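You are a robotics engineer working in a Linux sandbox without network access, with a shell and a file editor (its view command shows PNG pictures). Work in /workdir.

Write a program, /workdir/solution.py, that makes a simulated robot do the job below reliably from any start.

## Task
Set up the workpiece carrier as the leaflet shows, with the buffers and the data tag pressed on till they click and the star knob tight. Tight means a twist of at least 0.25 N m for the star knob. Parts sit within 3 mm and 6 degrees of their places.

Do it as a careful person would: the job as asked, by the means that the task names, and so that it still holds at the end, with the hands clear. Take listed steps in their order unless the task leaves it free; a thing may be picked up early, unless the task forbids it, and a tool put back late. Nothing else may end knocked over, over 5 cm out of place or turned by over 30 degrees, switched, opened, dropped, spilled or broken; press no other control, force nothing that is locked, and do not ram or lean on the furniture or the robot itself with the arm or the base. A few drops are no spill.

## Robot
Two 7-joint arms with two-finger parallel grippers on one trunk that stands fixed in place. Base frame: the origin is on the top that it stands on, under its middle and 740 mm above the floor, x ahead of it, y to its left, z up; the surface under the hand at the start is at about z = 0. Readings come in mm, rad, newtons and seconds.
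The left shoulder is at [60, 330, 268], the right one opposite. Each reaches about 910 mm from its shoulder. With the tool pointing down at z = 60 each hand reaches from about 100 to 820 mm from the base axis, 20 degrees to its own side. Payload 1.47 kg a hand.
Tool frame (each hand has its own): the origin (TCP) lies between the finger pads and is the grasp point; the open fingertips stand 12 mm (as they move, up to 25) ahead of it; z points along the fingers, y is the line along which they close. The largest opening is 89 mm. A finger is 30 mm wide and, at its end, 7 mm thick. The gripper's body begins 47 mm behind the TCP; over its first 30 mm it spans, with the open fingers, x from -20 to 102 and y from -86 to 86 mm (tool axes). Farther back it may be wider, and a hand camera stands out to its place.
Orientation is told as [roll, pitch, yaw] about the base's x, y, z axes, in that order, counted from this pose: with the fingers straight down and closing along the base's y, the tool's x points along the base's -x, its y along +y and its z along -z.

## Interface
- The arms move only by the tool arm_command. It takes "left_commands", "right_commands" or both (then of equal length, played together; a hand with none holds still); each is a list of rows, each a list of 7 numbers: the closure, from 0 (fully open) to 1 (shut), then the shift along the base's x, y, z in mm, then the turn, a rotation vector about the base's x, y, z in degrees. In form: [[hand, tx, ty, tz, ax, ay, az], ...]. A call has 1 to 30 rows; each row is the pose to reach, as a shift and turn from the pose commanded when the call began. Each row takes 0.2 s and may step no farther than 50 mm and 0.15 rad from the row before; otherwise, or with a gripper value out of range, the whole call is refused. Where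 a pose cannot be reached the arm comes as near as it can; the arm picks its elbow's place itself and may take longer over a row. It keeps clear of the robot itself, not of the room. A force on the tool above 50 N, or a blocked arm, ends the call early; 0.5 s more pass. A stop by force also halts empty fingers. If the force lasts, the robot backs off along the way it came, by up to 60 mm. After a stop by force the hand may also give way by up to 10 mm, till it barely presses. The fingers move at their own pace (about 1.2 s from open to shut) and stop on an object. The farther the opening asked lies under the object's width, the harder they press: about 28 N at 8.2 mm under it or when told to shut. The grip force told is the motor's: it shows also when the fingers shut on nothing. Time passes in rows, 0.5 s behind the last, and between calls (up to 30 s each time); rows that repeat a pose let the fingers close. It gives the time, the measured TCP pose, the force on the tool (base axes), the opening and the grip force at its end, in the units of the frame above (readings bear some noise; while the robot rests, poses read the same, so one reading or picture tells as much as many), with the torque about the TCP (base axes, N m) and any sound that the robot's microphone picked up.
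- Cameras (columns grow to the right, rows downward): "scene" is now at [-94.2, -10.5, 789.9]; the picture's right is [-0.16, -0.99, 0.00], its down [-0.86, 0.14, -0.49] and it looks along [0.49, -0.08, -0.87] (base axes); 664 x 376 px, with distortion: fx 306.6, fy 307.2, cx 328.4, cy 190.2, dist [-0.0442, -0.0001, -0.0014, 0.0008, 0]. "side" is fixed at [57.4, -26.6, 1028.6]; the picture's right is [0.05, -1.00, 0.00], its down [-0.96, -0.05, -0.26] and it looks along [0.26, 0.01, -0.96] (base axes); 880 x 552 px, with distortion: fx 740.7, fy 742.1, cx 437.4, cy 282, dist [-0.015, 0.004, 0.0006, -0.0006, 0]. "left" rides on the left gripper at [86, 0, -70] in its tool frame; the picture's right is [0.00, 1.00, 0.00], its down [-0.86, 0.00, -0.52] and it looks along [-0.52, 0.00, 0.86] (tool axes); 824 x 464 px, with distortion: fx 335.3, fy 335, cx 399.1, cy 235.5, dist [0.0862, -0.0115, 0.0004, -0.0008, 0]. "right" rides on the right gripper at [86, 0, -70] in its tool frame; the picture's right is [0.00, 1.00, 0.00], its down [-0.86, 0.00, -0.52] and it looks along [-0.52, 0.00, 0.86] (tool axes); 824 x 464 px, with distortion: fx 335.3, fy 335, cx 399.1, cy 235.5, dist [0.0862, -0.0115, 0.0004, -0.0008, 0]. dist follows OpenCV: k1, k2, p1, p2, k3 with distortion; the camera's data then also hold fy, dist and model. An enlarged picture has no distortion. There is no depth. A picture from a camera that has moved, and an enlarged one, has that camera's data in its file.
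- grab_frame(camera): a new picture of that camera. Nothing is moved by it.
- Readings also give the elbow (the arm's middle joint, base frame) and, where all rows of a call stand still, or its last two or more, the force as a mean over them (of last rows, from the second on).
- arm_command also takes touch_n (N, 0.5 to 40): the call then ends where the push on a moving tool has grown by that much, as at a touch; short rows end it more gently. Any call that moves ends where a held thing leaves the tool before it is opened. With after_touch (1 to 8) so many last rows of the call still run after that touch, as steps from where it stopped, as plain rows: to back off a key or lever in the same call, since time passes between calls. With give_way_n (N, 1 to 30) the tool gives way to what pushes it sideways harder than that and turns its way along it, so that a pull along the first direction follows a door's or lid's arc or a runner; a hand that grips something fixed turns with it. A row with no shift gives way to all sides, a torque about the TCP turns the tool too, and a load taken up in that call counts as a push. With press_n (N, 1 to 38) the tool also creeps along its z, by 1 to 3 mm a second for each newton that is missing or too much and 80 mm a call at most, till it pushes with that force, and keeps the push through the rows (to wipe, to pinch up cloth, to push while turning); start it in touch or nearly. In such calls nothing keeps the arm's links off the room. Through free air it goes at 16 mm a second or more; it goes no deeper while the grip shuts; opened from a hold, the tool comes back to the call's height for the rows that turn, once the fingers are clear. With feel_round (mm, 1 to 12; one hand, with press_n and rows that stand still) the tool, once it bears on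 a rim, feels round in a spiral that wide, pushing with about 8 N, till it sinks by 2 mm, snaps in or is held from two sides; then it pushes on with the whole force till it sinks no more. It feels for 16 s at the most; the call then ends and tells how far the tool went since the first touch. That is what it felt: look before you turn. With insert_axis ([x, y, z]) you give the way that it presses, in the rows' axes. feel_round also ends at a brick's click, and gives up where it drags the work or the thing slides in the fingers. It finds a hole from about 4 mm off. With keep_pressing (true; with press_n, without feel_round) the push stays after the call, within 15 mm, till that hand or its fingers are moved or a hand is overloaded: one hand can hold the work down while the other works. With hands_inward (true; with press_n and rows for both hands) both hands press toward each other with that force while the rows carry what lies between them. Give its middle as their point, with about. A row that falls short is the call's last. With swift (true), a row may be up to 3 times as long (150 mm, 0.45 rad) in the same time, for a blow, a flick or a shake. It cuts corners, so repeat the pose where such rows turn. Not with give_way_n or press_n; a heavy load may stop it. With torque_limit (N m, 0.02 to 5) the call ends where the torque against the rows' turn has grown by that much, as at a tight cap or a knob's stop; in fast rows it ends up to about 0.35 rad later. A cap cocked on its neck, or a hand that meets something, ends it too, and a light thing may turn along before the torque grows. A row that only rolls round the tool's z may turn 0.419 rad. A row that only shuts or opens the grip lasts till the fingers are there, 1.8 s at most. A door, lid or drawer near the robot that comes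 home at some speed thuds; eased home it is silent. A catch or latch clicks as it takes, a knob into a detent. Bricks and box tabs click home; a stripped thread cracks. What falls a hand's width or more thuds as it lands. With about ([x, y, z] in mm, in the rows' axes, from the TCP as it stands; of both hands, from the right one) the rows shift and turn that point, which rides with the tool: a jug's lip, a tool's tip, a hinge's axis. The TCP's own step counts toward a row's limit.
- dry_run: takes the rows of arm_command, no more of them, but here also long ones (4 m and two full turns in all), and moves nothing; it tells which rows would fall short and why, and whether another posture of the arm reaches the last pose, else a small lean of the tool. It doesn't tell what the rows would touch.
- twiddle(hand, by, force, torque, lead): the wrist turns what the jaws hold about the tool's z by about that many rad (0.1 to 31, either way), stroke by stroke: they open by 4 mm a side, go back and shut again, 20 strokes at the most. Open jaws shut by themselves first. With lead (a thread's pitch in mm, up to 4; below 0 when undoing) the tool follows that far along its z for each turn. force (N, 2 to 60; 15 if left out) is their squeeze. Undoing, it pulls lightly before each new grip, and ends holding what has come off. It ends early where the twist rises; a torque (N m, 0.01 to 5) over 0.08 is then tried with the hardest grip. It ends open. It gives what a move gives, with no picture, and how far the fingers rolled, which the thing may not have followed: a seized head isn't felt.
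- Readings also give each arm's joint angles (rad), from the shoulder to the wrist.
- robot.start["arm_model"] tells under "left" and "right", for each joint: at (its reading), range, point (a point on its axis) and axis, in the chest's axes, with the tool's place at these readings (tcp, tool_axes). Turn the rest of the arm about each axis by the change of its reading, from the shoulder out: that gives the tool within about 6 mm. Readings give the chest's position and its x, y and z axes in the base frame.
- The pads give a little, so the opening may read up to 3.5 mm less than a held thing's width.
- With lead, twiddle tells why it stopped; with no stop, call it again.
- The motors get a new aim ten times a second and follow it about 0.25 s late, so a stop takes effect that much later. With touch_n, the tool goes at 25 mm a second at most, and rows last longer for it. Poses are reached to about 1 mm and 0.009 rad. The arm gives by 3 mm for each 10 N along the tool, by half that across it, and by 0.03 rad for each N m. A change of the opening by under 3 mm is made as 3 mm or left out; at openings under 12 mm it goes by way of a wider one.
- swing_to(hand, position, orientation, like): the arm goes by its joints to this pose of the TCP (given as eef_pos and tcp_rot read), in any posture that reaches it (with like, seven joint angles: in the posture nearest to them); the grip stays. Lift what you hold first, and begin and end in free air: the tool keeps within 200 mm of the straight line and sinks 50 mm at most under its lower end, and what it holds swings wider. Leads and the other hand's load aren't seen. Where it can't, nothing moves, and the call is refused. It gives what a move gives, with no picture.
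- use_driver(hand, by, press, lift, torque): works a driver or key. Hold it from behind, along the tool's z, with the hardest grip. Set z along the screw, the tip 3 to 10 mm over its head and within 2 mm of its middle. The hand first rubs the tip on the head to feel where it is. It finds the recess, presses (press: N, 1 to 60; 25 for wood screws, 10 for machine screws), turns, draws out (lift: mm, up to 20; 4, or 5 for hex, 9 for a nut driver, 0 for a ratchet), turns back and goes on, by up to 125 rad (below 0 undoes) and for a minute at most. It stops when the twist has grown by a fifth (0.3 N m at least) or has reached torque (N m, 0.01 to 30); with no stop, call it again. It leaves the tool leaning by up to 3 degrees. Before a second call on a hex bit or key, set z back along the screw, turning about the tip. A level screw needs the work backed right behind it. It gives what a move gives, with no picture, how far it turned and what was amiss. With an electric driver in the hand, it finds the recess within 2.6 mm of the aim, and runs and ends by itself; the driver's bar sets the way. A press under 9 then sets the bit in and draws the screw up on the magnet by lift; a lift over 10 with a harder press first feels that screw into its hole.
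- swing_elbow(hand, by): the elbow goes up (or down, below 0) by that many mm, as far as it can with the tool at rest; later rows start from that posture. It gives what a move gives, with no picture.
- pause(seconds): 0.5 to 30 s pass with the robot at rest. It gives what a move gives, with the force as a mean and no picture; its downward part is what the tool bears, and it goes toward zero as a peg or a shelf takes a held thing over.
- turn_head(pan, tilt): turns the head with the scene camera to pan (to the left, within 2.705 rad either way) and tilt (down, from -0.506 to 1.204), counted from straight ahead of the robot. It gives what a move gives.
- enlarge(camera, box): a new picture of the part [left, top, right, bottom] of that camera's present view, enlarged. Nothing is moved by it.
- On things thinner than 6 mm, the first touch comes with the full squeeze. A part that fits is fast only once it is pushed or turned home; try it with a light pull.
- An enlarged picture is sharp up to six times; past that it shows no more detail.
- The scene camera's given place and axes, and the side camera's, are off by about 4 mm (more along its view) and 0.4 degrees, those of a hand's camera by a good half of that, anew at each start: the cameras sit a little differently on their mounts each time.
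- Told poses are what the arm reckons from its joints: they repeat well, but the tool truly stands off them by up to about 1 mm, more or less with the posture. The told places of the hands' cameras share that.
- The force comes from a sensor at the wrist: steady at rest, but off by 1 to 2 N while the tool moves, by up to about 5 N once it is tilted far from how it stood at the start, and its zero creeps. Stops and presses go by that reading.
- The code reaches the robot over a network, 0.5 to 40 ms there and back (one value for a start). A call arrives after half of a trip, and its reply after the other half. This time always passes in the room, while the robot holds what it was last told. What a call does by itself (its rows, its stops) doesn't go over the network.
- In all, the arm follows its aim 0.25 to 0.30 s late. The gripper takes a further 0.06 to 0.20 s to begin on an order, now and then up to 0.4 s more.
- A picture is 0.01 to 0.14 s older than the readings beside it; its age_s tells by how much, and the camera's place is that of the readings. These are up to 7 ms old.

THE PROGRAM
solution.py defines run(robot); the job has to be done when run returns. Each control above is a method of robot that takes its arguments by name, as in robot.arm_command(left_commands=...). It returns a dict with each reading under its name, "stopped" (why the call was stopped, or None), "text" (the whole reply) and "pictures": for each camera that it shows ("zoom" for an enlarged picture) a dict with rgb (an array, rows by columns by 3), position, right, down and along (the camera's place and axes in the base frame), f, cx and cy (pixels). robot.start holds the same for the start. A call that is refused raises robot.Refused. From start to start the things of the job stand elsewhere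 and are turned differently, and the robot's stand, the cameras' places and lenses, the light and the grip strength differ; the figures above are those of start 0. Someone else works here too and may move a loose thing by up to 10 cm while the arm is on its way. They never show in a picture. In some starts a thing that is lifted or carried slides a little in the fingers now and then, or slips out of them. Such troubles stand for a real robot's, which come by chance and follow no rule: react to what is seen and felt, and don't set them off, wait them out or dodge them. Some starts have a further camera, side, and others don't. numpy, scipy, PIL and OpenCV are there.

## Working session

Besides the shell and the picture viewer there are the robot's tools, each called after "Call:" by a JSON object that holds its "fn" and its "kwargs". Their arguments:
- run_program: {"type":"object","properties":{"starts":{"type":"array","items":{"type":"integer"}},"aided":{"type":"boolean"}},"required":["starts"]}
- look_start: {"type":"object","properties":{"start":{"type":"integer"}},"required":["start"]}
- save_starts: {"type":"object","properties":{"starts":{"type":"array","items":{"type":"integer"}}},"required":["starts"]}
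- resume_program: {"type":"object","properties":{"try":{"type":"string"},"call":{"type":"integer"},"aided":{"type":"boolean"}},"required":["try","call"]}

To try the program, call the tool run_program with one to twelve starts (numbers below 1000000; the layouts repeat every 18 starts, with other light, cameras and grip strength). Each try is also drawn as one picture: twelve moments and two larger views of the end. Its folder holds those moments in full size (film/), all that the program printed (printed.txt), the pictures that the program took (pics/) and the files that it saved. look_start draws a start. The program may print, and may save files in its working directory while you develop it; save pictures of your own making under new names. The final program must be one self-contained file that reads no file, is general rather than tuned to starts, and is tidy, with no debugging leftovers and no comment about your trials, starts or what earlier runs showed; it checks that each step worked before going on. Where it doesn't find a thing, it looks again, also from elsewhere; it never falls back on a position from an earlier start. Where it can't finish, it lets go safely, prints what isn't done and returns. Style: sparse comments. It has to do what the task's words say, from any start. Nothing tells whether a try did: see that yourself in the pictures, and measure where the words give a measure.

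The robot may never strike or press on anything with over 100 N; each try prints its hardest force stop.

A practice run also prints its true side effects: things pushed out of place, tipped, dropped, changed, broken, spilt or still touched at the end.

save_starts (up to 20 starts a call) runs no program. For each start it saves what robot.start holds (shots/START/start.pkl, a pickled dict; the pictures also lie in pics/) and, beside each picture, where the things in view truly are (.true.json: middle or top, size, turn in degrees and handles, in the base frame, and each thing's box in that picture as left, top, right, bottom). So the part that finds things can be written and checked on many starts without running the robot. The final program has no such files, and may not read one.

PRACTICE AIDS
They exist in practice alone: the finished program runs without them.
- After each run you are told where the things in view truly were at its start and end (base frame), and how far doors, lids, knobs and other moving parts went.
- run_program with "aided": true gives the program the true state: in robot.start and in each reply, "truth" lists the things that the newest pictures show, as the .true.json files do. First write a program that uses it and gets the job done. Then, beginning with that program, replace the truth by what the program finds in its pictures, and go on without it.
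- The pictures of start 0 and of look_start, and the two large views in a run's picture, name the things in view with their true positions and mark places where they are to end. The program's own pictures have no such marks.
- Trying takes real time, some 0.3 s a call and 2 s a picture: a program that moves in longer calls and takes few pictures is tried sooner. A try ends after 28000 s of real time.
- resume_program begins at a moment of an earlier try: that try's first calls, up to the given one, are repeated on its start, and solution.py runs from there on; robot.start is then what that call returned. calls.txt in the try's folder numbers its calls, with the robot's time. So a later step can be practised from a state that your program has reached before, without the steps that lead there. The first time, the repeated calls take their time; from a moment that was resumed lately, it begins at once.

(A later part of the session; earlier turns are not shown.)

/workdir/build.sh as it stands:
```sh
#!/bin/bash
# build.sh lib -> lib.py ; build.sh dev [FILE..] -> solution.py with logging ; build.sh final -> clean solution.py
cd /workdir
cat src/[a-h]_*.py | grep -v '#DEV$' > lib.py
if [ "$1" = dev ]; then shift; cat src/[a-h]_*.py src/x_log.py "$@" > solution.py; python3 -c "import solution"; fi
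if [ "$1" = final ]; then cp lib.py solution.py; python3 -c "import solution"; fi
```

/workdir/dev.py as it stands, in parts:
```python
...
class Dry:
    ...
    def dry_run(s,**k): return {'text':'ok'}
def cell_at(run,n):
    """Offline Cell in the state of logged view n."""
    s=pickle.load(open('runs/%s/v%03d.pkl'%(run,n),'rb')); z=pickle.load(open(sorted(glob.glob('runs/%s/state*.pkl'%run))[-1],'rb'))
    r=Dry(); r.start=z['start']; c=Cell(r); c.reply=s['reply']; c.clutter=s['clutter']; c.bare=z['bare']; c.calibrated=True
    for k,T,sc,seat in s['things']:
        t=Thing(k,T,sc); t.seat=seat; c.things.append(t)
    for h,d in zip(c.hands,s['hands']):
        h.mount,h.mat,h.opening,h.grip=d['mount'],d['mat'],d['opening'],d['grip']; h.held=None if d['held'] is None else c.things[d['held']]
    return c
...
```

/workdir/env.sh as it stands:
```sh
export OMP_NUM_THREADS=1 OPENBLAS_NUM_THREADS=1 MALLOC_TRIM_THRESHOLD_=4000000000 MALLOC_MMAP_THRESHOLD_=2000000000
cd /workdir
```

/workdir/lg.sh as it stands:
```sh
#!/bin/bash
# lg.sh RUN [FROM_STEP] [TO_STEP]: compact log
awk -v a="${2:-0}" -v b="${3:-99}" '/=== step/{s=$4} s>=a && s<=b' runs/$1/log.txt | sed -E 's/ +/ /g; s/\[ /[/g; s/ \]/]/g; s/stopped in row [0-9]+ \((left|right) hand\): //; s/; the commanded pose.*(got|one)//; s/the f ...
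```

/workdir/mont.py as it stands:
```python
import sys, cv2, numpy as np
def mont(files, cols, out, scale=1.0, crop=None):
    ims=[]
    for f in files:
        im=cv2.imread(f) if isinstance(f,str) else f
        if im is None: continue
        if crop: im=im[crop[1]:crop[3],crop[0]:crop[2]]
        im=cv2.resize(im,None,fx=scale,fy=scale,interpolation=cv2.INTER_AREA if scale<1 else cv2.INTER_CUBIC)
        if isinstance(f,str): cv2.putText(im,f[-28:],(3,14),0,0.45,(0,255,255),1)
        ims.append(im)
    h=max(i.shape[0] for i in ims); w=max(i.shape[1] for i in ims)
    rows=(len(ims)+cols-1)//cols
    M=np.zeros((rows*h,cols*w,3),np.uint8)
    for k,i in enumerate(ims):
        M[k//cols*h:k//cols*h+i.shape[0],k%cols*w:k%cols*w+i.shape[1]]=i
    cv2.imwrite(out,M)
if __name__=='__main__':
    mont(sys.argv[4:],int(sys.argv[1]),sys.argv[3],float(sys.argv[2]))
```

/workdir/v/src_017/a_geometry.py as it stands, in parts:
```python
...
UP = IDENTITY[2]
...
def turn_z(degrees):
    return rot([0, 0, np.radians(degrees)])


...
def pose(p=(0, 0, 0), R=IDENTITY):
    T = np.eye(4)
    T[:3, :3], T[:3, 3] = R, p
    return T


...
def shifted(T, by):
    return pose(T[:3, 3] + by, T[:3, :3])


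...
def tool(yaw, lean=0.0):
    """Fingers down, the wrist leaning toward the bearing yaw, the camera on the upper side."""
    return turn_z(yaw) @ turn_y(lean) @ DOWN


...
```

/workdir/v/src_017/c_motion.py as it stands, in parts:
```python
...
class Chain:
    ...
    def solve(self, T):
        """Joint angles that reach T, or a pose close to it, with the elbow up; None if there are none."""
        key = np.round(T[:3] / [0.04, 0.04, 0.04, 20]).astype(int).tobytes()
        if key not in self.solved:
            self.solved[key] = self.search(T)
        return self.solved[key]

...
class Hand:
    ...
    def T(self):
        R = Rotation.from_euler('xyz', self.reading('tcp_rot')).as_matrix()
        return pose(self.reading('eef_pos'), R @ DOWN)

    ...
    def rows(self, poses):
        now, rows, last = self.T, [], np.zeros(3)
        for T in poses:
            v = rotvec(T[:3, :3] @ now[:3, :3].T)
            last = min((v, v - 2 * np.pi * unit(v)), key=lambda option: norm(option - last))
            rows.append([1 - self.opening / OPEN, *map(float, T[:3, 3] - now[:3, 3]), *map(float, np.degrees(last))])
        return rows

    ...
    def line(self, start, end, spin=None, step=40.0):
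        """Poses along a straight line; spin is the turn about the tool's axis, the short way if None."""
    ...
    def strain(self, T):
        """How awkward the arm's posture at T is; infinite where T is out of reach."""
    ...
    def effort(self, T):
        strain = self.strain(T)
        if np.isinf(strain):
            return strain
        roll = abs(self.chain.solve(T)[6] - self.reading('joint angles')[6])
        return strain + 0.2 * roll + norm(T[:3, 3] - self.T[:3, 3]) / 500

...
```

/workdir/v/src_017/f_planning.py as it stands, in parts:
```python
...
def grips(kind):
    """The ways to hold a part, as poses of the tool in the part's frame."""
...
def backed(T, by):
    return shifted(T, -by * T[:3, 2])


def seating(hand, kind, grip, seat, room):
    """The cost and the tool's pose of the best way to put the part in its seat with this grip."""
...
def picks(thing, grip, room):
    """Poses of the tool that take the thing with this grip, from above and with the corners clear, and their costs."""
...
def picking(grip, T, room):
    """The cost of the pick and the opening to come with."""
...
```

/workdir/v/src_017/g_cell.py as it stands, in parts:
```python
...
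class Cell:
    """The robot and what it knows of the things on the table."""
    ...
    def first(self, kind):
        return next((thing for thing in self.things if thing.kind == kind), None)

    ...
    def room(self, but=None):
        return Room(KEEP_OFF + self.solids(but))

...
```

```bash
cd /workdir && cat > tr.sh <<'E'
#!/bin/bash
awk -v a=$2 -v b=$3 '$1>=a && $1<=b' runs/$1/trace.txt | sed -E 's/ +/ /g; s/\[ /[/g; s/ \]/]/g; s/; the commanded pose[^\/]*//; s/stops so far: [0-9]+, the hardest at [0-9]+ N//; s/the force on the tool changed by as much as was asked/TOUCH/; s/arm_com //' | cut -c1-${W:-330}
E
./tr.sh 017_start52 614 632; echo; W=180 ./lg.sh 017_start41 10 | grep -v elbow | cut -c1-170 | awk '!/NOPATH/ || n++<6' | head -60
```

```text
 614.7 swing_e l 0 {'by': 91.20784185619209} [310.4 379.4 140.1] F [0.2 0.6 -0.6] gap 69.8 q [0.1 -0.3 -0.8 2.6 0.4 1.3 -2.4] 
 619.6 l 21 {} [300.6 465.6 331.8] F [0.2 0.1 0.4] gap 69.4 q [-0.5 -0.7 -0. 2.3 0. 1.5 -0.1] 
 620.4 l 1 {} [299.8 470.3 339.6] F [0.5 0.4 0.] gap 69.4 q [-0.5 -0.7 0. 2.3 0. 1.5 -0.] 
 621.3 swing_e r 0 {'by': 24.19125809390016} [299.6 -470.1 340.1] F [0. -0.4 0.1] gap 53.4 q [-2.9 0.8 2.7 2.3 -0.3 1.6 0.4] right hand out of reach, approached as far as the arm can: row 1 / 
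 626.1 r 21 {} [211.4 269.5 94.2] F [0.4 -0.4 0.5] gap 41.7 q [-1.5 -0.7 2.8 1.5 0.3 1. 0.2] 
 627.1 r 1 {} [211. 269.2 94.5] F [-0.1 -0.4 0.3] gap 41.7 q [-1.5 -0.7 2.8 1.5 0.3 1. 0.2] right hand out of reach, approached as far as the arm can: row 1 (row 1: the arm would meet the other arm; short by 33.0 mm and 0.0 rad) / 
 628.3 r 1 {} [211. 269.2 94.5] F [0.2 -0.4 0.2] gap 51.5 q [-1.5 -0.7 2.8 1.5 0.3 1. 0.2] 
 629.5 r 3 {} [210.1 269.4 149.5] F [0.1 -0.4 0.4] gap 51.5 q [-1.4 -0.6 2.6 1.5 0.3 1.1 0.1] 

 515.5 === step 10 washer
 529.9 inspect washer [203.04 331.86 16.18] [69, 70] [('washer', 0, 89), ('washer', 0, 89), ('washer', 0, 89), ('washer', 0, 89)] [203.18 331.2 17.51]
 540.0 plan right 7.93 b 0 w 31.4 10 final NOPATH [0. 0. -1.] [248. 63. 83.] [0. 0. -1.]
 540.0 plan right 7.99 b 0 w 31.4 10 final NOPATH [0. 0. -1.] [248. 63. 83.] [0. 0. -1.]
 540.0 plan right 8.14 b 0 w 31.4 10 final NOPATH [0. 0. -1.] [251. 68. 83.] [0. 0. -1.]
 540.0 plan right 8.19 b 0 w 31.4 10 final NOPATH [0. 0. -1.] [251. 68. 83.] [0. 0. -1.]
 540.0 plan right 8.24 b 0 w 31.4 10 final NOPATH [0. 0. -1.] [251. 68. 83.] [0. 0. -1.]
 540.0 plan right 8.4 b 0 w 31.4 10 final NOPATH [0. 0. -1.] [250. 72. 83.] [0. 0. -1.]
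 540.0 plan right 15.01 b -10 w 31.4 10 [-0.17 -0.05 -0.98] [404. -383. 29.] [0. -0.26 -0.97]
 587.3 pregrasp 71 0.77 204 [1.02 -0.11 -0.86]
 590.4 down [-0.67 -0.54 -0.03] False [203.36 331.2 17.37] 0
 592.0 shut 31.6 31.4 [-0.4 -0.7 0.5]
 594.2 TROUBLE there is no way to carry the washer
 599.2 set down [0.4 0. 0.1] False [-0.4 -0.6 0.5]
 642.2 things leaflet 428,143,132 t0 s0; carrier 247,62,9 t0 s84; board B 260,-211,11 t0 s94; board A 261,325,5 t0 s63; knob 218,223,13 t26 s63; washer 201,331,15 t1 s92
 665.0 inspect washer [201.31 331.72 15.25] [76, 77] [('washer', 2, 82), ('washer', 2, 82), ('washer', 2, 82), ('washer', 2, 82)] [202.84 330.98 16.85]
 673.2 plan right 15.03 b -10 w 31.4 10 [-0.13 -0.11 -0.98] [404. -383. 29.] [0. -0.26 -0.97]
 702.5 pregrasp 78 0.65 204 [0.49 0.42 -0.53]
 705.7 down [-0.26 -0.58 -0.43] False [203.12 330.86 16.37] 0
 707.6 shut 30.8 31.4 [-0.6 -1.2 0.3]
 710.3 TROUBLE there is no way to carry the washer
 716.0 set down [-0.4 -0.7 0.1] False [-0.4 -1.1 1.7]
 763.4 things leaflet 428,143,132 t0 s0; carrier 248,62,9 t0 s80; board B 259,-212,11 t0 s94; board A 262,325,5 t0 s67; knob 217,218,17 t17 s76; washer 201,330,17 t18 s74
 790.6 inspect washer [201.96 330.77 17.22] [83, 84] [('washer', 1, 89), ('washer', 1, 88), ('washer', 2, 88), ('washer', 2, 85)] [203.29 331.84 17.57]
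 799.0 plan right 15.01 b 20 w 31.4 10 [-0.18 0.29 -0.94] [404. -377. 29.] [-0. 0.26 -0.97]
 842.0 pregrasp 85 0.7 189 [-0.3 -0.34 -0.77]
 845.7 down [0.23 0.27 0.42] False [202.96 331.69 17.41] 0
 847.0 shut 31.6 31.4 [-0.9 -1. -0.4]
 860.0 set down [-0.3 0.3 -0.13] True [-0.5 -0.8 -0.2]
 869.3 inspect washer [404.34 -380.37 5.68] [86, 87] [('washer', 1, 82), ('washer', 1, 82), ('washer', 1, 81), ('washer', 1, 81)] [404.16 -380.4 4.02]
 869.3 plan right 3.53 b 0 w 31.4 10 final [-0. 0. -1.] [248. 62. 83.] [-0. 0. -1.]
 874.2 pregrasp 88 0.71 204 [-1.29 0.78 -0.16]
 877.1 down [0.34 0.07 0.12] False [404.14 -380.43 4.04] 0
 878.5 shut 31.6 31.4 [-0.6 -1.2 -0.2]
 884.0 in hand 0.88 [0.88 0.81 0.81 0.81 0.81 0.81 0.18] [0.82 -0.63 -0.8] 0.0
 884.0 carrier 89 0.8 262 [-0.79 1.27 0.47] 0.14
 890.4 lower [0.18 0.37 0.37] True
 892.7 carrier 90 0.77 292 [0.38 -0.44 0.39] -0.09
 892.7 seat washer 0.73 [0.25 0.23 0.68] 0.1
 892.7 === step 11 knob
 907.0 inspect knob [217.84 218.78 17.74] [91, 92] [('knob', 0, 85), ('knob', 0, 85), ('knob', 26, 48), ('knob', 25, 40)] [217.86 221.02 14.75]
 916.0 plan right 6.82 b 0 w 38.5 10 final [0. -0. -1.] [248. 63. 104.] [0. 0. -1.]
 920.7 pregrasp 93 0.92 153 [-0.03 -0.1 0.5]
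 923.4 down [0.2 -0.04 0.89] False [217.9 220.96 14.96] 0
 924.8 shut 40.8 38.5 [-0.5 -1.3 -0.4]
 930.1 in hand 0.76 [0.76 0.69 0.69 0.67 0.69 0.73 0.29] [0.18 0.43 -0.5] 0.2
 930.1 carrier 94 0.76 248 [0.59 0.51 1.14] -0.01
 934.7 lower [0.14 0.06 7.81] True
1005.4 twiddle [246.5 63.4 107.4] None
1078.0 twiddle [242.3 64.1 106.2] None
1117.8 twiddle [242.7 61.8 105.8] the twist at the wrist rose to the torque asked for
1120.1 carrier 95 0.23 118 [-3.33 -0.55 0.83] 1.22
1120.1 TROUBLE the carrier has moved
1163.3 things leaflet 428,143,132 t0 s0; carrier 241,60,9 t0 s68; board B 260,-211,11 t0 s94; board A 262,326,5 t0 s68; knob 248,63,79 t0 s22
1179.8 inspect knob [248.27 63.43 79.] [100, 101] [('knob', 0, 89), ('knob', 0, 89), ('knob', 21, 23), ('knob', 20, 18)] [241.17 61.06 79.86]
```

```bash
cd /workdir && . ./env.sh && sed -i 's/; c.calibrated=True//' dev.py && cat > t21.py <<'E'
from dev import *
for run,n in (('017_start52',74),('017_start41',70)):
    c=cell_at(run,n); t=c.first('washer'); t.T=pose(t.T[:3,3]*[1,1,0]+UP*13); print(t.centre,t.tilt)
    h=c.hands[0]; room=c.room(but=t); seat=c.first('carrier').T@pose((0,0,57))
    res=[]
    for g in grips('washer'):
        P,aw=picks(t,g,room)
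        if not len(P): continue
        best=min(((aw[k]+h.effort(P[k])+picking(g,P[k],room)[0],k) for k in range(len(P)) if np.isfinite(h.effort(P[k]))),default=(np.inf,0))
        s=seating(h,'washer',g,seat,room)[0]
        k=best[1]; q=h.chain.solve(P[k])
        res.append((round(best[0]+s+g.cost,1),g.lean,round(g.cost,1),round(best[0],1),round(h.strain(P[k]),1),round(picking(g,P[k],room)[0],1),round(s,1),P[k][:3,2],q))
    for r in sorted(res,key=lambda r:r[0])[:6]: print(*r)
    print(sorted({r[1] for r in res}))
    for lean in (0,10,20,30,40,50):
        print(lean,[ (yaw,None if q is None else q[[1,3,5]].round(2).tolist()) for yaw in (0,-30,180) for q in [h.chain.solve(pose(t.centre+UP*22,tool(yaw,lean if yaw!=180 else -lean)))]])
print(h.chain.range)
E
timeout 500 python3 t21.py
```

```text
[210.85 270.28  17.  ] 0.00011459665254114654
inf -10 1.5 inf inf inf inf [ 0.17  0.04 -0.98] None
inf -10 1.7 inf inf inf inf [ 0.17  0.04 -0.98] None
inf 0 1.3 inf inf 0.0 0.9 [ 0.  0. -1.] None
inf 0 0.9 inf inf 0.0 inf [ 0.  0. -1.] None
inf 0 1.5 inf inf 0.8 1.0 [ 0.  0. -1.] None
inf 0 1.2 inf inf 0.8 inf [ 0.  0. -1.] None
[-10, 0, 10]
0 [(0, None), (-30, None), (180, None)]
10 [(0, None), (-30, None), (180, None)]
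20 [(0, [-0.39, 3.02, 0.84]), (-30, [-0.37, 3.01, 0.85]), (180, [-0.38, 3.02, 0.84])]
30 [(0, [-0.19, 2.88, 0.96]), (-30, [-0.17, 2.87, 0.97]), (180, [-0.19, 2.88, 0.96])]
40 [(0, [-0.0, 2.74, 1.1]), (-30, [0.01, 2.73, 1.1]), (180, [-0.0, 2.74, 1.1])]
50 [(0, [0.17, 2.61, 1.23]), (-30, [0.18, 2.59, 1.24]), (180, [0.17, 2.61, 1.23])]
[202.94 331.88  17.  ] 0.00011459665254114654
inf -10 1.5 inf inf inf inf [ 0.04  0.17 -0.98] None
inf -10 1.7 inf inf inf inf [ 0.04  0.17 -0.98] None
inf 0 1.3 inf inf inf 1.0 [ 0.  0. -1.] None
inf 0 0.9 inf inf inf inf [ 0.  0. -1.] None
inf 0 1.5 inf inf inf 1.1 [ 0.  0. -1.] None
inf 0 1.2 inf inf inf inf [ 0.  0. -1.] None
[-10, 0, 10]
0 [(0, None), (-30, None), (180, None)]
10 [(0, None), (-30, None), (180, None)]
20 [(0, [-0.46, 3.08, 0.88]), (-30, [-0.5, 3.11, 0.87]), (180, [-0.46, 3.08, 0.88])]
30 [(0, [-0.24, 2.93, 0.97]), (-30, [-0.27, 2.96, 0.96]), (180, [-0.24, 2.93, 0.97])]
40 [(0, [-0.04, 2.79, 1.09]), (-30, [-0.07, 2.83, 1.08]), (180, [-0.04, 2.79, 1.09])]
50 [(0, [0.14, 2.65, 1.22]), (-30, [0.11, 2.69, 1.2]), (180, [0.14, 2.65, 1.22])]
[[-3.05  3.05]
 [-2.02  2.06]
 [-3.05  3.05]
 [-0.05  3.16]
 [-3.05  3.05]
 [-1.66  3.11]
 [-3.05  3.05]]
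```

```bash
cd /workdir && . ./env.sh && awk '$2>620 && $2<630' runs/017_start52/calls.txt; cat > v/x_probe.py <<'E'

def run(robot):
    cell = Cell.__new__(Cell); cell.robot = robot; cell.reply = robot.pause(seconds=0.5)
    L, R = [Hand.__new__(Hand) for _ in range(2)]
    for h, n in ((L, 'left'), (R, 'right')): h.cell, h.name, h.opening = cell, n, 41.4
    def dry(h, poses): return robot.dry_run(**{h.name + '_commands': h.rows(poses)})['text'].replace('\n', ' / ')[:230]
    T = R.T; print(T.round(2))
    print('down', dry(R, R.line(T, shifted(T, -UP * 55))))
    print('down+up', dry(R, R.line(T, shifted(T, -UP * 55)) + [shifted(T, -UP * 25)]))
    for spin in range(-150, 181, 60):
        up = shifted(T, UP * 60 + [0, -60, 0]); G = pose(T[:3, 3], turn_z(spin) @ T[:3, :3]); U = pose(up[:3, 3], G[:3, :3])
        ps = R.line(T, up) + R.line(up, U)[::2] + [U] + R.line(U, G) + R.line(G, shifted(G, -UP * 55))
        print(spin, G[:3, 0].round(2), len(ps), dry(R, ps))
E
./build.sh dev v/x_probe.py
```

```text
381 620.4 s arm_command
382 621.3 s swing_elbow
383 621.4 s dry_run
384 626.1 s arm_command
385 626.2 s enlarge
386 627.1 s arm_command
387 628.3 s arm_command
388 629.5 s arm_command
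389 629.6 s dry_run
```

Call:
{"fn": "resume_program", "kwargs": {"try": "017_start52", "call": 384}}

```text
start 52: the program ran to its end; ended at 628 s after 9 calls; force stops 1, the hardest at 50 N; side effects: none; picture: runs/018_start52/film.png
truly, at the start (base frame, mm): carrier plate middle [222.0, 14.0, 39.0], turned -101.0 degrees; brass bush middle [434.0, -148.0, 12.0], turned -75.0 degrees; thin locating pin middle [283.0, -399.0, 11.0], turned -6.0 degrees; brass bush middle [394.0, -294.0, 12.0], turned -158.0 degrees; thick locating pin middle [149.0, -205.0, 27.0], turned -159.0 degrees; nest plate middle [335.0, -235.0, 38.0], turned -90.0 degrees; thick washer middle [210.0, 270.0, 16.0], turned -90.0 degrees; corner buffer middle [339.0, 165.0, 18.0], turned -76.0 degrees; corner buffer middle [335.0, 225.0, 22.0], turned 90.0 degrees; corner buffer middle [278.0, 165.0, 18.0], turned 72.0 degrees; corner buffer middle [270.0, 225.0, 22.0], turned 90.0 degrees; star knob middle [200.0, 184.0, 26.0], turned -174.0 degrees; data tag middle [239.0, 335.0, 19.0], turned -97.0 degrees; blue t-shirt middle [471.0, 576.0, 46.0], its own corners (two of the hem, then the upper outer ends) [[373.0, 619.0, 2.0], [405.0, 601.0, 1.0], [374.0, 536.0, 31.0], [375.0, 551.0, 4.0]], the middle of its top edge [530.0, 555.0, 79.0], 13% lying open; leaflet middle [518.0, 126.0, 133.0], turned -89.0 degrees; orange wiper middle [252.0, 557.0, 19.0], its own corners [[153.0, 536.0, 26.0], [165.0, 613.0, 1.0], [351.0, 656.0, 1.0], [223.0, 513.0, 10.0]], 28% lying open
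truly, at the end (base frame, mm): carrier plate middle [223.0, 17.0, 39.0], turned -102.0 degrees; brass bush middle [216.0, -18.0, 18.0], turned -71.0 degrees; thin locating pin middle [230.0, 53.0, 37.0], turned 26.0 degrees; brass bush middle [231.0, 52.0, 18.0], turned -72.0 degrees; thick locating pin middle [216.0, -18.0, 37.0], turned 95.0 degrees; nest plate middle [223.0, 18.0, 49.0], turned -102.0 degrees; thick washer middle [210.0, 270.0, 16.0], turned -90.0 degrees; corner buffer middle [178.0, 113.0, 30.0], turned 160.0 degrees; corner buffer middle [303.0, 86.0, 30.0], turned 66.0 degrees; corner buffer middle [143.0, -52.0, 30.0], turned -90.0 degrees; corner buffer middle [268.0, -78.0, 30.0], turned 55.0 degrees; star knob middle [200.0, 184.0, 26.0], turned -174.0 degrees; data tag middle [167.0, 29.0, 27.0], turned 159.0 degrees; buffer board middle [270.0, 270.0, 9.0], turned -90.0 degrees; orange wiper middle [252.0, 557.0, 19.0], its own corners [[153.0, 536.0, 26.0], [165.0, 613.0, 1.0], [351.0, 656.0, 1.0], [223.0, 513.0, 10.0]], 28% lying open; leaflet middle [518.0, 126.0, 133.0], turned -89.0 degrees
[[  0.55   0.84   0.   211.  ]
 [  0.84  -0.55   0.   269.1 ]
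 [  0.     0.    -1.    94.7 ]
 [  0.     0.     0.     1.  ]]
down right hand would fall short: row 1, 2 (row 1: the arm would meet the other arm; short by 9.0 mm and 0.0 rad; another posture of the arm reaches the last pose)
down+up right hand would fall short: row 1, 2, 3 (row 1: the arm would meet the other arm; short by 9.0 mm and 0.0 rad; another posture of the arm reaches the last pose)
-150 [-0.06 -1.    0.  ] 19 right hand would fall short: row 17, 18, 19 (row 17: the arm would meet the other arm; short by 8.0 mm and 0.0 rad; another posture of the arm reaches the last pose)
-90 [ 0.84 -0.55  0.  ] 15 right hand would fall short: row 11, 12, 13, 14, 15 (row 11: the arm would meet the other arm; short by 13.0 mm and 0.0 rad; another posture of the arm reaches the last pose)
-30 [0.89 0.45 0.  ] 11 right hand would fall short: row 10, 11 (row 10: the arm would meet the other arm; short by 17.0 mm and 0.0 rad; another posture of the arm reaches the last pose)
30 [0.06 1.   0.  ] 11 right hand would fall short: row 8, 9, 10, 11 (row 8: the arm would meet the other arm; short by 5.0 mm and 0.0 rad; another posture of the arm reaches the last pose)
90 [-0.84  0.55  0.  ] 15 right hand would fall short: row 9, 10, 11, 12, 13, 14, 15 (row 9: the arm would meet the other arm; short by 0.0 mm and 0.314 rad; no clear posture reaches the last pose from here; it does with the tool turned by [-0.052, 0.262, 
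150 [-0.89 -0.45  0.  ] 19 right hand would fall short: row 9, 10, 11, 12, 13, 14, 15, 16, 17, 18, 19 (row 9: the arm would meet the other arm; short by 0.0 mm and 0.314 rad; another posture of the arm reaches the last pose)
```

```bash
cd /workdir && . ./env.sh && cat > v/x_probe.py <<'E'

def run(robot):
    cell = Cell.__new__(Cell); cell.robot = robot; cell.reply = robot.pause(seconds=0.5)
    L, R = [Hand.__new__(Hand) for _ in range(2)]
    for h, n in ((L, 'left'), (R, 'right')): h.cell, h.name, h.opening = cell, n, 41.4
    def dry(h, poses): return robot.dry_run(**{h.name + '_commands': h.rows(poses)})['text'].replace('\n', ' / ').replace('left hand would fall short', 'FS')[:200]
    T = L.T
    for at in ((210, 270), (203, 331), (185, 330)):
        for lean in (0, 10, 15, 20, 25, 30):
            G = pose([*at, 17] - tool(180, -lean)[:, 2] * 22, tool(180, -lean))
            U = pose([330, 330, 200], G[:3, :3])
            ps = L.line(T, U) + L.line(U, backed(G, 55)) + L.line(backed(G, 55), G) + [shifted(G, UP * 30)]
            print(at, lean, len(ps), dry(L, ps))
E
./build.sh dev v/x_probe.py
```

```text
(no output)
```

Call:
{"fn": "resume_program", "kwargs": {"try": "017_start52", "call": 382}}

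```text
start 52: the program ran to its end; ended at 623 s after 19 calls; force stops 1, the hardest at 50 N; side effects: none; picture: runs/019_start52/film.png
truly, at the start (base frame, mm): carrier plate middle [222.0, 14.0, 39.0], turned -101.0 degrees; brass bush middle [434.0, -148.0, 12.0], turned -75.0 degrees; thin locating pin middle [283.0, -399.0, 11.0], turned -6.0 degrees; brass bush middle [394.0, -294.0, 12.0], turned -158.0 degrees; thick locating pin middle [149.0, -205.0, 27.0], turned -159.0 degrees; nest plate middle [335.0, -235.0, 38.0], turned -90.0 degrees; thick washer middle [210.0, 270.0, 16.0], turned -90.0 degrees; corner buffer middle [339.0, 165.0, 18.0], turned -76.0 degrees; corner buffer middle [335.0, 225.0, 22.0], turned 90.0 degrees; corner buffer middle [278.0, 165.0, 18.0], turned 72.0 degrees; corner buffer middle [270.0, 225.0, 22.0], turned 90.0 degrees; star knob middle [200.0, 184.0, 26.0], turned -174.0 degrees; data tag middle [239.0, 335.0, 19.0], turned -97.0 degrees; blue t-shirt middle [471.0, 576.0, 46.0], its own corners (two of the hem, then the upper outer ends) [[373.0, 619.0, 2.0], [405.0, 601.0, 1.0], [374.0, 536.0, 31.0], [375.0, 551.0, 4.0]], the middle of its top edge [530.0, 555.0, 79.0], 13% lying open; leaflet middle [518.0, 126.0, 133.0], turned -89.0 degrees; orange wiper middle [252.0, 557.0, 19.0], its own corners [[153.0, 536.0, 26.0], [165.0, 613.0, 1.0], [351.0, 656.0, 1.0], [223.0, 513.0, 10.0]], 28% lying open
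truly, at the end (base frame, mm): carrier plate middle [223.0, 17.0, 39.0], turned -102.0 degrees; brass bush middle [216.0, -18.0, 18.0], turned -71.0 degrees; thin locating pin middle [230.0, 53.0, 37.0], turned 26.0 degrees; brass bush middle [231.0, 52.0, 18.0], turned -72.0 degrees; thick locating pin middle [216.0, -18.0, 37.0], turned 95.0 degrees; nest plate middle [223.0, 18.0, 49.0], turned -102.0 degrees; thick washer middle [210.0, 270.0, 16.0], turned -90.0 degrees; corner buffer middle [178.0, 113.0, 30.0], turned 160.0 degrees; corner buffer middle [303.0, 86.0, 30.0], turned 66.0 degrees; corner buffer middle [143.0, -52.0, 30.0], turned -90.0 degrees; corner buffer middle [268.0, -78.0, 30.0], turned 55.0 degrees; star knob middle [200.0, 184.0, 26.0], turned -174.0 degrees; data tag middle [167.0, 29.0, 27.0], turned 159.0 degrees; orange wiper middle [252.0, 557.0, 19.0], its own corners [[153.0, 536.0, 26.0], [165.0, 613.0, 1.0], [351.0, 656.0, 1.0], [223.0, 513.0, 10.0]], 28% lying open; blue t-shirt middle [471.0, 576.0, 46.0], its own corners (two of the hem, then the upper outer ends) [[373.0, 619.0, 2.0], [405.0, 601.0, 1.0], [374.0, 536.0, 31.0], [375.0, 551.0, 4.0]], the middle of its top edge [530.0, 555.0, 79.0], 13% lying open; buffer board middle [270.0, 270.0, 9.0], turned -90.0 degrees
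(210, 270) 0 14 FS: row 13 (row 13: joint 2, 4 at its end (1 is at the shoulder); short by 26.0 mm and 0.0 rad; another posture of the arm reaches the last pose)
(210, 270) 10 14 every row is in reach
(210, 270) 15 13 every row is in reach
(210, 270) 20 14 every row is in reach
(210, 270) 25 15 every row is in reach
(210, 270) 30 15 every row is in reach
(203, 331) 0 14 FS: row 12, 13, 14 (row 12: joint 2, 4 at its end (1 is at the shoulder); short by 29.0 mm and 0.0 rad; another posture of the arm reaches the last pose)
(203, 331) 10 13 every row is in reach
(203, 331) 15 13 every row is in reach
(203, 331) 20 14 every row is in reach
(203, 331) 25 15 every row is in reach
(203, 331) 30 15 every row is in reach
(185, 330) 0 14 FS: row 11, 12, 13, 14 (row 11: joint 2, 4 at its end (1 is at the shoulder); short by 16.0 mm and 0.0 rad; no clear posture reaches the last pose from here; it does with the tool turned by [-0.192, 0
(185, 330) 10 14 every row is in reach
(185, 330) 15 14 every row is in reach
(185, 330) 20 15 every row is in reach
(185, 330) 25 15 every row is in reach
(185, 330) 30 15 every row is in reach
```

```bash
cd /workdir && for r in 42 43; do echo "=== $r"; W=230 ./lg.sh 017_start$r | grep -v elbow | grep -B7 -A7 TROUBLE; done
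```

```text
=== 42
 389.0 shut 27.7 27.6 [-0.2 -0.3 0.4]
 397.7 set down [-0.51 -0.31 1.13] False [0. 0.7 -0.1]
 405.5 inspect bush [452.21 -524.18 12.4] [55, 56] [('bush', 0, 125), ('bush', 0, 125), ('bush', 1, 125), ('bush', 22, 25)] [451.61 -524.83 11.09]
 405.5 plan right 2.47 b 0 w 27.6 10 final [-0. 0. -1.] [369. -38. 47.] [0. 0. -1.]
 410.5 pregrasp 57 0.82 236 [-0.65 0.07 0.85]
 413.2 down [-0.06 -0.49 0.19] False [451.24 -524.89 11.51] 0
 414.3 shut 27.7 27.6 [-0.1 0.1 0.7]
 417.6 TROUBLE right hand the held thing left the tool
 457.9 things leaflet 473,-49,132 t0 s0; nest 382,-293,38 t0 s93; carrier 334,-47,10 t0 s83; board B 317,-292,12 t0 s90; board A 310,215,5 t0 s59; knob 246,159,27 t2 s94; bush 450,-525,12 t2 s96; thick pin 253,-317,39 t1 s46; thin
 492.0 inspect bush [450.08 -525.55 12.17] [62, 63] [('bush', 1, 126), ('bush', 1, 126), ('bush', 1, 126), ('bush', 1, 125)] [450.02 -525.48 11.6]
 492.0 plan right 2.49 b 0 w 27.6 10 final [0. 0. -1.] [369. -38. 47.] [-0. -0. -1.]
 496.6 pregrasp 64 0.83 234 [0.19 -0.16 0.43]
 499.4 down [0.8 -0.18 0.13] False [450.1 -525.58 11.64] 0
 501.5 shut 26.9 27.6 [0. -0.1 -0.1]
 505.2 TROUBLE right hand the held thing left the tool
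 543.6 things leaflet 473,-49,132 t0 s0; nest 381,-294,38 t0 s94; carrier 334,-47,10 t0 s81; board B 317,-292,11 t0 s89; board A 310,215,5 t0 s59; knob 246,160,26 t0 s105; bush 455,-472,9 t179 s59; thick pin 253,-320,32 t0 s60; wa
 577.6 inspect bush [455.61 -472.95 9.93] [69, 70] [('bush', 180, 143), ('bush', 180, 143), ('bush', 175, 97), ('bush', 157, 14)] [455.73 -472.32 11.64]
 577.6 plan right 18.59 b 160 w 17.7 10 [-0.33 -0.08 -0.94] [344. -545. 32.] [0.41 0.71 -0.57]
 596.4 pregrasp 71 0.86 274 [0.32 0.5 0.6]
 599.1 down [-0.32 -0.29 0.26] False [455.65 -472.16 11.63] 180
 600.5 shut 17.6 17.7 [-0.1 -0.1 0.4]
 610.6 set down [-0.43 -0.5 0.02] False [0.1 0.9 1.1]
--
 772.2 seat nest 0.85 [-0.06 0.14 0.56] 0.0
 772.2 === step 10 washer
 783.2 inspect washer [250.56 219.87 16.54] [95, 96] [('washer', 0, 66), ('washer', 1, 66), ('washer', 0, 66), ('washer', 0, 66)] [250.73 219.26 17.63]
 787.8 plan left 5.69 b 0 w 31.4 10 final [-0. -0. -1.] [335. -48. 83.] [0. 0. -1.]
 791.5 pregrasp 97 0.46 204 [-0.46 0.37 -0.11]
 794.2 down [-0.56 0.22 0.47] False [250.64 219.32 17.48] 0
 795.5 shut 30.8 31.4 [-0.9 0.5 1.2]
 797.4 TROUBLE the washer did not come along
 835.9 things leaflet 473,-49,132 t0 s0; carrier 334,-47,10 t0 s78; board B 317,-291,11 t0 s94; board A 310,215,5 t0 s60; knob 246,159,26 t0 s91; washer 249,221,15 t3 s56
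 855.2 inspect washer [249.99 221.56 15.16] [102, 103] [('washer', 1, 66), ('washer', 1, 65), ('washer', 1, 65), ('washer', 1, 65)] [250.13 220.57 17.23]
 858.2 plan left 5.74 b 0 w 31.4 10 final [0. 0. -1.] [335. -48. 83.] [-0. 0. -1.]
 862.7 pregrasp 104 0.53 204 [-0.62 0.46 -0.14]
 865.5 down [0.5 0.71 -0.36] False [249.8 220.91 16.56] 0
 866.8 shut 31.6 31.4 [-1. 0.6 0.6]
 871.2 in hand 0.78 [0.78 0.72 0.34 0.72 0.71 0.71 0.15] [0.94 -0.28 -1.03] 0.3
=== 43
 183.8 in hand 0.89 [0.89 0.82 0.82 0.82 0.82 0.82 0.16] [-0.91 0.16 0.95] 0.3
 183.8 carrier 26 0.85 447 [-0.27 0.1 0.35] 0.03
 186.8 lower [-0.13 -0.16 11.53] True
 189.3 feel [-0.03 -0.46 5.33] it sank and bears again, or is held from two sides
 190.5 lower [-0.03 -0.36 5.23] True
 192.8 carrier 27 0.9 583 [0.31 -0.27 0.4] -0.03
 192.8 seat buffer 0.57 [-0.11 0.03 5.23] 0.0
 192.8 TROUBLE the buffer is not in its seat
 229.5 things leaflet 480,-40,132 t0 s0; nest 399,-277,38 t0 s93; carrier 271,-43,10 t0 s85; board B 334,-281,11 t0 s75; board A 319,220,5 t0 s65; knob 232,164,26 t3 s104; bush 326,-222,22 t1 s98; tag 244,287,20 t4 s96; bush 332,-
 267.3 inspect buffer [169.61 -70.88 38.74] [32, 33] [('buffer', 11, 146), ('buffer', 11, 146), ('buffer', 169, 123), ('buffer', 168, 123)] [169.83 -70.68 36.86]
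 267.3 plan right 2.71 b -10 w 38 10 final [-0.18 0.06 -0.98] [172. -68. 48.] [-0.14 -0.1 -0.98]
 275.3 pregrasp 34 0.87 286 [0.14 -0.16 -0.18]
 278.1 down [0.01 -0.73 -0.59] False [169.95 -70.73 36.78] 12
 280.1 shut 37.5 38 [0.2 0.3 0.2]
 283.2 in hand 0.88 [0.88 0.81 0.81 0.81 0.48 0.81 0.19] [-0.39 0.1 0.4] 0.5
--
 619.0 lower [-0.44 -0.4 10.91] True
 627.8 feel [-1.44 9.2 6.51] None
 628.9 lower [-1.44 9.1 6.51] True
 697.7 twiddle [269.7 -34.8 107.9] None
 764.5 twiddle [269.7 -35.1 104.1] None
 801.7 twiddle [269. -34.6 102.9] the twist at the wrist rose to the torque asked for
 803.9 carrier 87 0.11 272 [-1.2 1.78 0.1] 0.03
 803.9 TROUBLE the carrier has moved
 836.5 things leaflet 480,-40,132 t0 s0; carrier 270,-34,10 t0 s66; board B 334,-281,12 t0 s94; board A 320,220,5 t0 s67; knob 270,-43,79 t0 s22
 853.8 inspect knob [270.4 -43.61 79.] [92, 93] [('knob', 0, 89), ('knob', 0, 89), ('knob', 0, 89), ('knob', 0, 89)] [270.75 -34.39 79.75]
```

```bash
cd /workdir && for r in 62 53; do echo "=== $r"; W=330 ./lg.sh 017_start$r | grep -v elbow | grep -B6 -A7 TROUBLE; done
```

```text
=== 62
 174.2 === step 2 buffer
 178.9 inspect buffer [398.16 285.69 22.] [23, 24] [('buffer', 0, 174), ('buffer', 0, 174), ('buffer', 180, 147), ('buffer', 180, 147)] [397.5 284.78 22.48]
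 178.9 plan left 1.57 b 0 w 38 10 final [-0. 0. -1.] [454. -12. 48.] [0. 0. -1.]
 183.1 pregrasp 25 0.9 291 [-0.2 -0.4 -0.36]
 185.7 down [-0.25 0.06 -0.41] False [397.55 284.66 22.62] 0
 187.7 shut 36.0 38 [0. 0.2 0.4]
 191.0 TROUBLE left hand the held thing left the tool
 226.7 things leaflet 526,-23,132 t0 s0; nest 450,-237,38 t0 s92; carrier 352,15,10 t0 s83; board B 385,-236,12 t0 s86; board A 369,268,5 t0 s56; knob 188,177,15 t179 s103; tag 340,353,20 t13 s81; bush 282,-398,12 t178 s78; bush 258,-292,11 t3 s62; buffer 403,249,22 t1 s141; buffer 493,257,16 t24 s134; thick pin 206,-190,13 t91 
 261.2 inspect buffer [403.27 249.88 22.7] [30, 31] [('buffer', 1, 164), ('buffer', 1, 164), ('buffer', 180, 137), ('buffer', 180, 136)] [403.32 250.46 23.93]
 261.2 plan left 1.34 b 0 w 38 10 final [0. 0. -1.] [454. -12. 48.] [0. 0. -1.]
 264.8 pregrasp 32 0.9 291 [-0.8 0.47 -1.63]
 267.7 down [-0.54 0.34 -0.04] False [403.16 250.34 23.69] 0
 269.4 shut 35.3 38 [-0.2 0. 0.2]
 273.8 in hand 0.84 [0.84 0.77 0.77 0.77 0.77 0.77 0.37] [-0.09 0.75 1.67] 0.6
--
 826.4 carrier 96 0.8 261 [0.07 0.8 0.21] 0.02
 830.5 lower [0.87 -0.81 10.27] True
 901.8 twiddle [353.6 13.8 114.8] None
 932.5 twiddle [358.4 14.9 121.5] the grip shut on nothing
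 935.2 carrier 97 0.81 314 [-0.63 -0.1 0.14] 0.05
 935.2 seat knob 0.9 [0.1 -0.04 3.64] 0.1
 935.2 TROUBLE the knob is not in its seat
 976.4 things leaflet 526,-23,132 t0 s0; carrier 351,15,10 t0 s72; board B 384,-236,12 t0 s93; board A 369,268,5 t0 s59; knob 352,16,79 t0 s22
 994.7 inspect knob [352.06 16.35 79.] [102, 103] [('knob', 1, 75), ('knob', 1, 75), ('knob', 1, 75), ('knob', 1, 75)] [351.78 14.96 83.5]
 998.9 carrier 104 0.78 244 [0.15 -0.03 0.25] 0.03
1070.7 twiddle [352.4 16.3 107.2] None
1096.2 twiddle [352.6 16.3 107.1] the twist at the wrist rose to the torque asked for
1096.2 fasten [0.78 1.34 -3.61] True
1098.5 carrier 105 0.78 276 [-0.04 0.09 0.17] -0.05
=== 53
 315.2 === step 5 bush
 322.5 inspect bush [316.26 -295.16 21.32] [44, 45] [('bush', 0, 112), ('bush', 0, 112), ('bush', 178, 44), ('bush', 151, 14)] [315.74 -294.93 21.47]
 322.5 plan right 3.69 b -10 w 27.6 10 final [-0.16 -0.06 -0.98] [285. 49. 49.] [0.04 -0.17 -0.98]
 327.2 pregrasp 46 0.85 218 [0.58 -0.14 0.74]
 330.0 down [0.5 -0.41 0.53] False [315.85 -295.06 21.69] 0
 331.3 shut 27.4 27.6 [0.1 0.2 0.5]
 334.6 TROUBLE right hand the held thing left the tool
 371.6 things leaflet 486,43,132 t0 s0; nest 385,-235,38 t0 s93; carrier 284,13,9 t0 s88; board B 320,-235,12 t0 s83; board A 320,270,5 t0 s65; knob 262,213,25 t30 s82; bush 443,-127,11 t1 s91; bush 310,-296,40 t170 s27; thick pin 199,-305,34 t1 s50; washer 338,304,14 t1 s67; thin pin 259,-205,32 t0 s57
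 406.5 inspect bush [443.11 -127.7 11.35] [51, 52] [('bush', 1, 123), ('bush', 1, 123), ('bush', 1, 122), ('bush', 11, 79)] [442.59 -127.93 11.54]
 406.5 plan right 3.59 b 0 w 27.6 10 final [-0. 0. -1.] [285. 49. 47.] [-0. -0. -1.]
 416.9 pregrasp 53 0.81 218 [-0.37 -1.22 0.78]
 419.6 down [0.14 0.26 0.17] False [442.64 -128.04 11.38] 0
 420.8 shut 28.1 27.6 [-0.3 0.4 0.9]
 430.2 in hand 0.83 [0.83 0.76 0.32 0.76 0.76 0.76 0.24] [1.43 0.91 -0.28] 0.2
--
 438.0 carrier 55 0.82 366 [-0.18 0.01 0.39] -0.03
 438.0 seat bush 0.84 [-0.1 0.04 0.3] 0.2
 438.0 === step 6 bush
 443.9 inspect bush [310.21 -296.2 40.45] [56, 57] [('bush', 156, 21), ('bush', 156, 21), ('bush', 66, 12), ('bush', 159, 10)] [313.03 -297.34 37.96]
 451.4 inspect bush [313.03 -297.34 37.96] [56, 57, 58] [('bush', 51, 34), ('tag', 162, 20), ('tag', 162, 19), ('tag', 5, 9)] [312.97 -298.32 34.82]
 469.8 inspect bush [312.97 -298.32 34.82] [56, 57, 58, 59] [('bush', 51, 22), ('tag', 148, 15), ('tag', 163, 13), ('tag', 1, 8)] [313.11 -298.05 34.82]
 469.8 TROUBLE the bush is not where it was seen
 514.8 things leaflet 486,43,132 t0 s0; nest 385,-235,36 t0 s91; carrier 284,13,9 t0 s87; board B 320,-235,12 t0 s82; board A 320,270,5 t0 s62; knob 260,210,25 t1 s99; thick pin 197,-307,29 t1 s35; washer 338,305,15 t2 s80; thin pin 258,-205,31 t0 s63
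 514.8 TROUBLE no bush is in sight
 576.8 things leaflet 486,43,132 t0 s0; nest 386,-235,37 t0 s94; carrier 284,13,9 t0 s87; board B 320,-235,12 t0 s82; board A 320,270,5 t0 s64; knob 260,211,24 t1 s106; bush 313,-296,30 t34 s71; thick pin 199,-307,29 t1 s58; washer 339,305,15 t6 s60; thin pin 259,-205,30 t2 s58
 604.7 inspect bush [313.36 -296.41 30.4] [68, 69] [('bush', 32, 97), ('bush', 65, 23), ('tag', 164, 16), ('bush', 161, 5)] [312.93 -296.65 30.3]
 617.1 plan left 9.43 b -20 w 27.6 10 final [0.2 0.07 -0.98] [283. -22. 50.] [-0.08 0.33 -0.94]
 622.2 pregrasp 70 0.88 243 [-0.36 0.53 0.48]
 625.6 down [-0.03 -0.15 0.1] False [312.91 -296.62 30.31] 32
 627.6 shut 27.7 27.6 [-0.5 0.3 3.1]
 634.1 in hand 0.86 [0.86 0.79 0.79 0.79 0.25 0.31 0.24] [-1.59 -0.85 -0.29] 0.5
--
 798.8 carrier 96 0.78 272 [0.01 0.01 0.46] -0.04
 803.9 lower [0.23 0.48 8.21] True
 872.4 twiddle [283.9 14.3 108.5] None
 939.9 twiddle [283.7 14.9 106.6] None
 966.0 twiddle [284.2 15.9 106.] the twist at the wrist rose to the torque asked for
 968.5 carrier 97 0.16 242 [0.54 0.12 -0.33] -0.3
 968.5 TROUBLE the carrier has moved
1011.7 things leaflet 486,43,132 t0 s0; carrier 284,16,9 t0 s69; board B 320,-235,12 t0 s94; board A 320,270,5 t0 s66; knob 283,13,79 t0 s22
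1027.2 inspect knob [283.61 13.87 79.] [102, 103] [('knob', 1, 90), ('knob', 1, 90), ('knob', 21, 25), ('knob', 20, 22)] [283.76 16.62 79.13]
```

```bash
cd /workdir && ./tr.sh 017_start42 795 799; grep -h -A1 "carrier" runs/01[1-7]*/log.txt >/dev/null; for f in runs/01[0-7]*/log.txt; do awk '/=== step 11/{s=1} s&&/lower|feel/{printf "%s %s | ", $2, $0~/\]/ ? gensub(/.* ([-0-9.]+) *\].*/,"\\1",1) : ""} s&&/twiddle/{printf "T%s ", gensub(/.* ([-0-9.]+) *\].*/,"\\1",1)} END{if(s)print FILENAME}' $f; done 2>&1 | head -40; python3 - <<'E'
import re,glob,numpy as np
for f in sorted(glob.glob('/workdir/runs/017*/trace.txt')):
    out=[]; prev={}
    for l in open(f):
        m=re.match(r'\s*([\d.]+) (\S+) ([lr]) .* q \[([^\]]*)\]',l)
        if not m: continue
        q=np.array(m[4].split(),float); s=m[3]
        st=('F' if abs(q[2])>2.2 else '')+('W' if abs(q[4])>2.2 or q[5]<-0.1 else '')
        if st!=prev.get(s,''): out.append('%s%s:%s'%(s,m[1],st or 'ok'))
        prev[s]=st
    print(f[14:25],out)
E
```

```text
 795.5 l 1 {} [251.2 219.1 39.6] F [-0.9 0.5 1.2] gap 30.8 q [0.4 -0.5 0.2 3.1 0.2 0.5 -2.] 
 797.4 l 7 {'touch_n': 15} [251.1 218.9 69.7] F [-1.1 0.4 0.4] gap 22.1 q [0.4 -0.6 0.2 3.1 0.2 0.7 -2.]  / stopped in row 7 (left hand): the held thing left the tool
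 798.5 l 1 {} [251. 219. 69.5] F [-0.9 0.3 0.8] gap 31.9 q [0.4 -0.6 0.2 3.1 0.2 0.7 -2.] 
lower 8.26 | lower 8.26 | T106.9 T104.1 T103.5 runs/010_start20/log.txt
lower 8.57 | lower 8.57 | T108.1 T104.4 T103. runs/010_start23/log.txt
lower 8.25 | lower 8.25 | T109.4 T107.5 T107. runs/010_start25/log.txt
lower 6.58 | T108.1 T104.6 T104.6 runs/011_start44/log.txt
lower 7.87 | T108.2 T104.9 T104.5 runs/011_start51/log.txt
lower 11.01 | feel 6.01 | lower 6.01 | T105.5 T102.9 T102.1 runs/012_start45/log.txt
lower 8.03 | T109. T107.9 T107.5 runs/012_start47/log.txt
lower 7.32 | T108.1 T105.3 T104.3 runs/012_start58/log.txt
lower 7.9 | T113.1 T118.1 T105.1 runs/012_start64/log.txt
runs/012_start68/log.txt
lower 8. | T108.9 T107.6 T106.8 runs/016_start39/log.txt
lower 8.15 | T107.1 T104.4 T103.8 runs/017_start37/log.txt
lower 7.93 | T109.8 T107.1 T107. runs/017_start38/log.txt
lower 7.81 | T107.4 T106.2 T105.8 runs/017_start41/log.txt
lower 7.56 | T109. T106.9 T105.8 runs/017_start42/log.txt
lower 10.91 | feel 6.51 | lower 6.51 | T107.9 T104.1 T102.9 runs/017_start43/log.txt
lower 7.53 | T109.1 T106.4 T106.8 runs/017_start48/log.txt
lower 8.21 | T108.5 T106.6 T106. runs/017_start53/log.txt
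lower 7.96 | T109. T106.9 T106.4 runs/017_start54/log.txt
lower 10.27 | T114.8 T121.5 T107.2 T107.1 runs/017_start62/log.txt
lower 7.65 | T106.3 T103.3 T102.3 runs/017_start67/log.txt
lower 9.86 | T112.7 T110.1 T109. runs/017_start69/log.txt
017_start37 ['r389.9:F', 'r411.6:ok', 'r424.3:F', 'r435.1:ok', 'r442.4:F', 'r447.4:ok', 'r462.5:F', 'r474.8:ok', 'r482.9:F', 'r487.9:ok']
017_start38 []
017_start41 ['r921.6:F', 'r1005.4:ok', 'r1124.7:F']
017_start42 []
017_start43 []
017_start48 []
017_start52 ['r530.2:F', 'r545.7:ok', 'r554.0:F', 'r578.4:ok', 'r585.8:F']
017_start53 ['l622.2:F', 'l872.4:ok', 'l970.7:F']
017_start54 []
017_start62 ['r807.2:F', 'r826.4:ok']
017_start67 ['r446.0:F', 'r451.1:ok', 'r464.3:F', 'r467.6:ok', 'r469.2:F', 'r498.0:ok', 'r502.9:F', 'r504.9:ok', 'r552.4:F', 'r646.0:ok', 'r647.4:F', 'r651.9:ok']
017_start69 []
```

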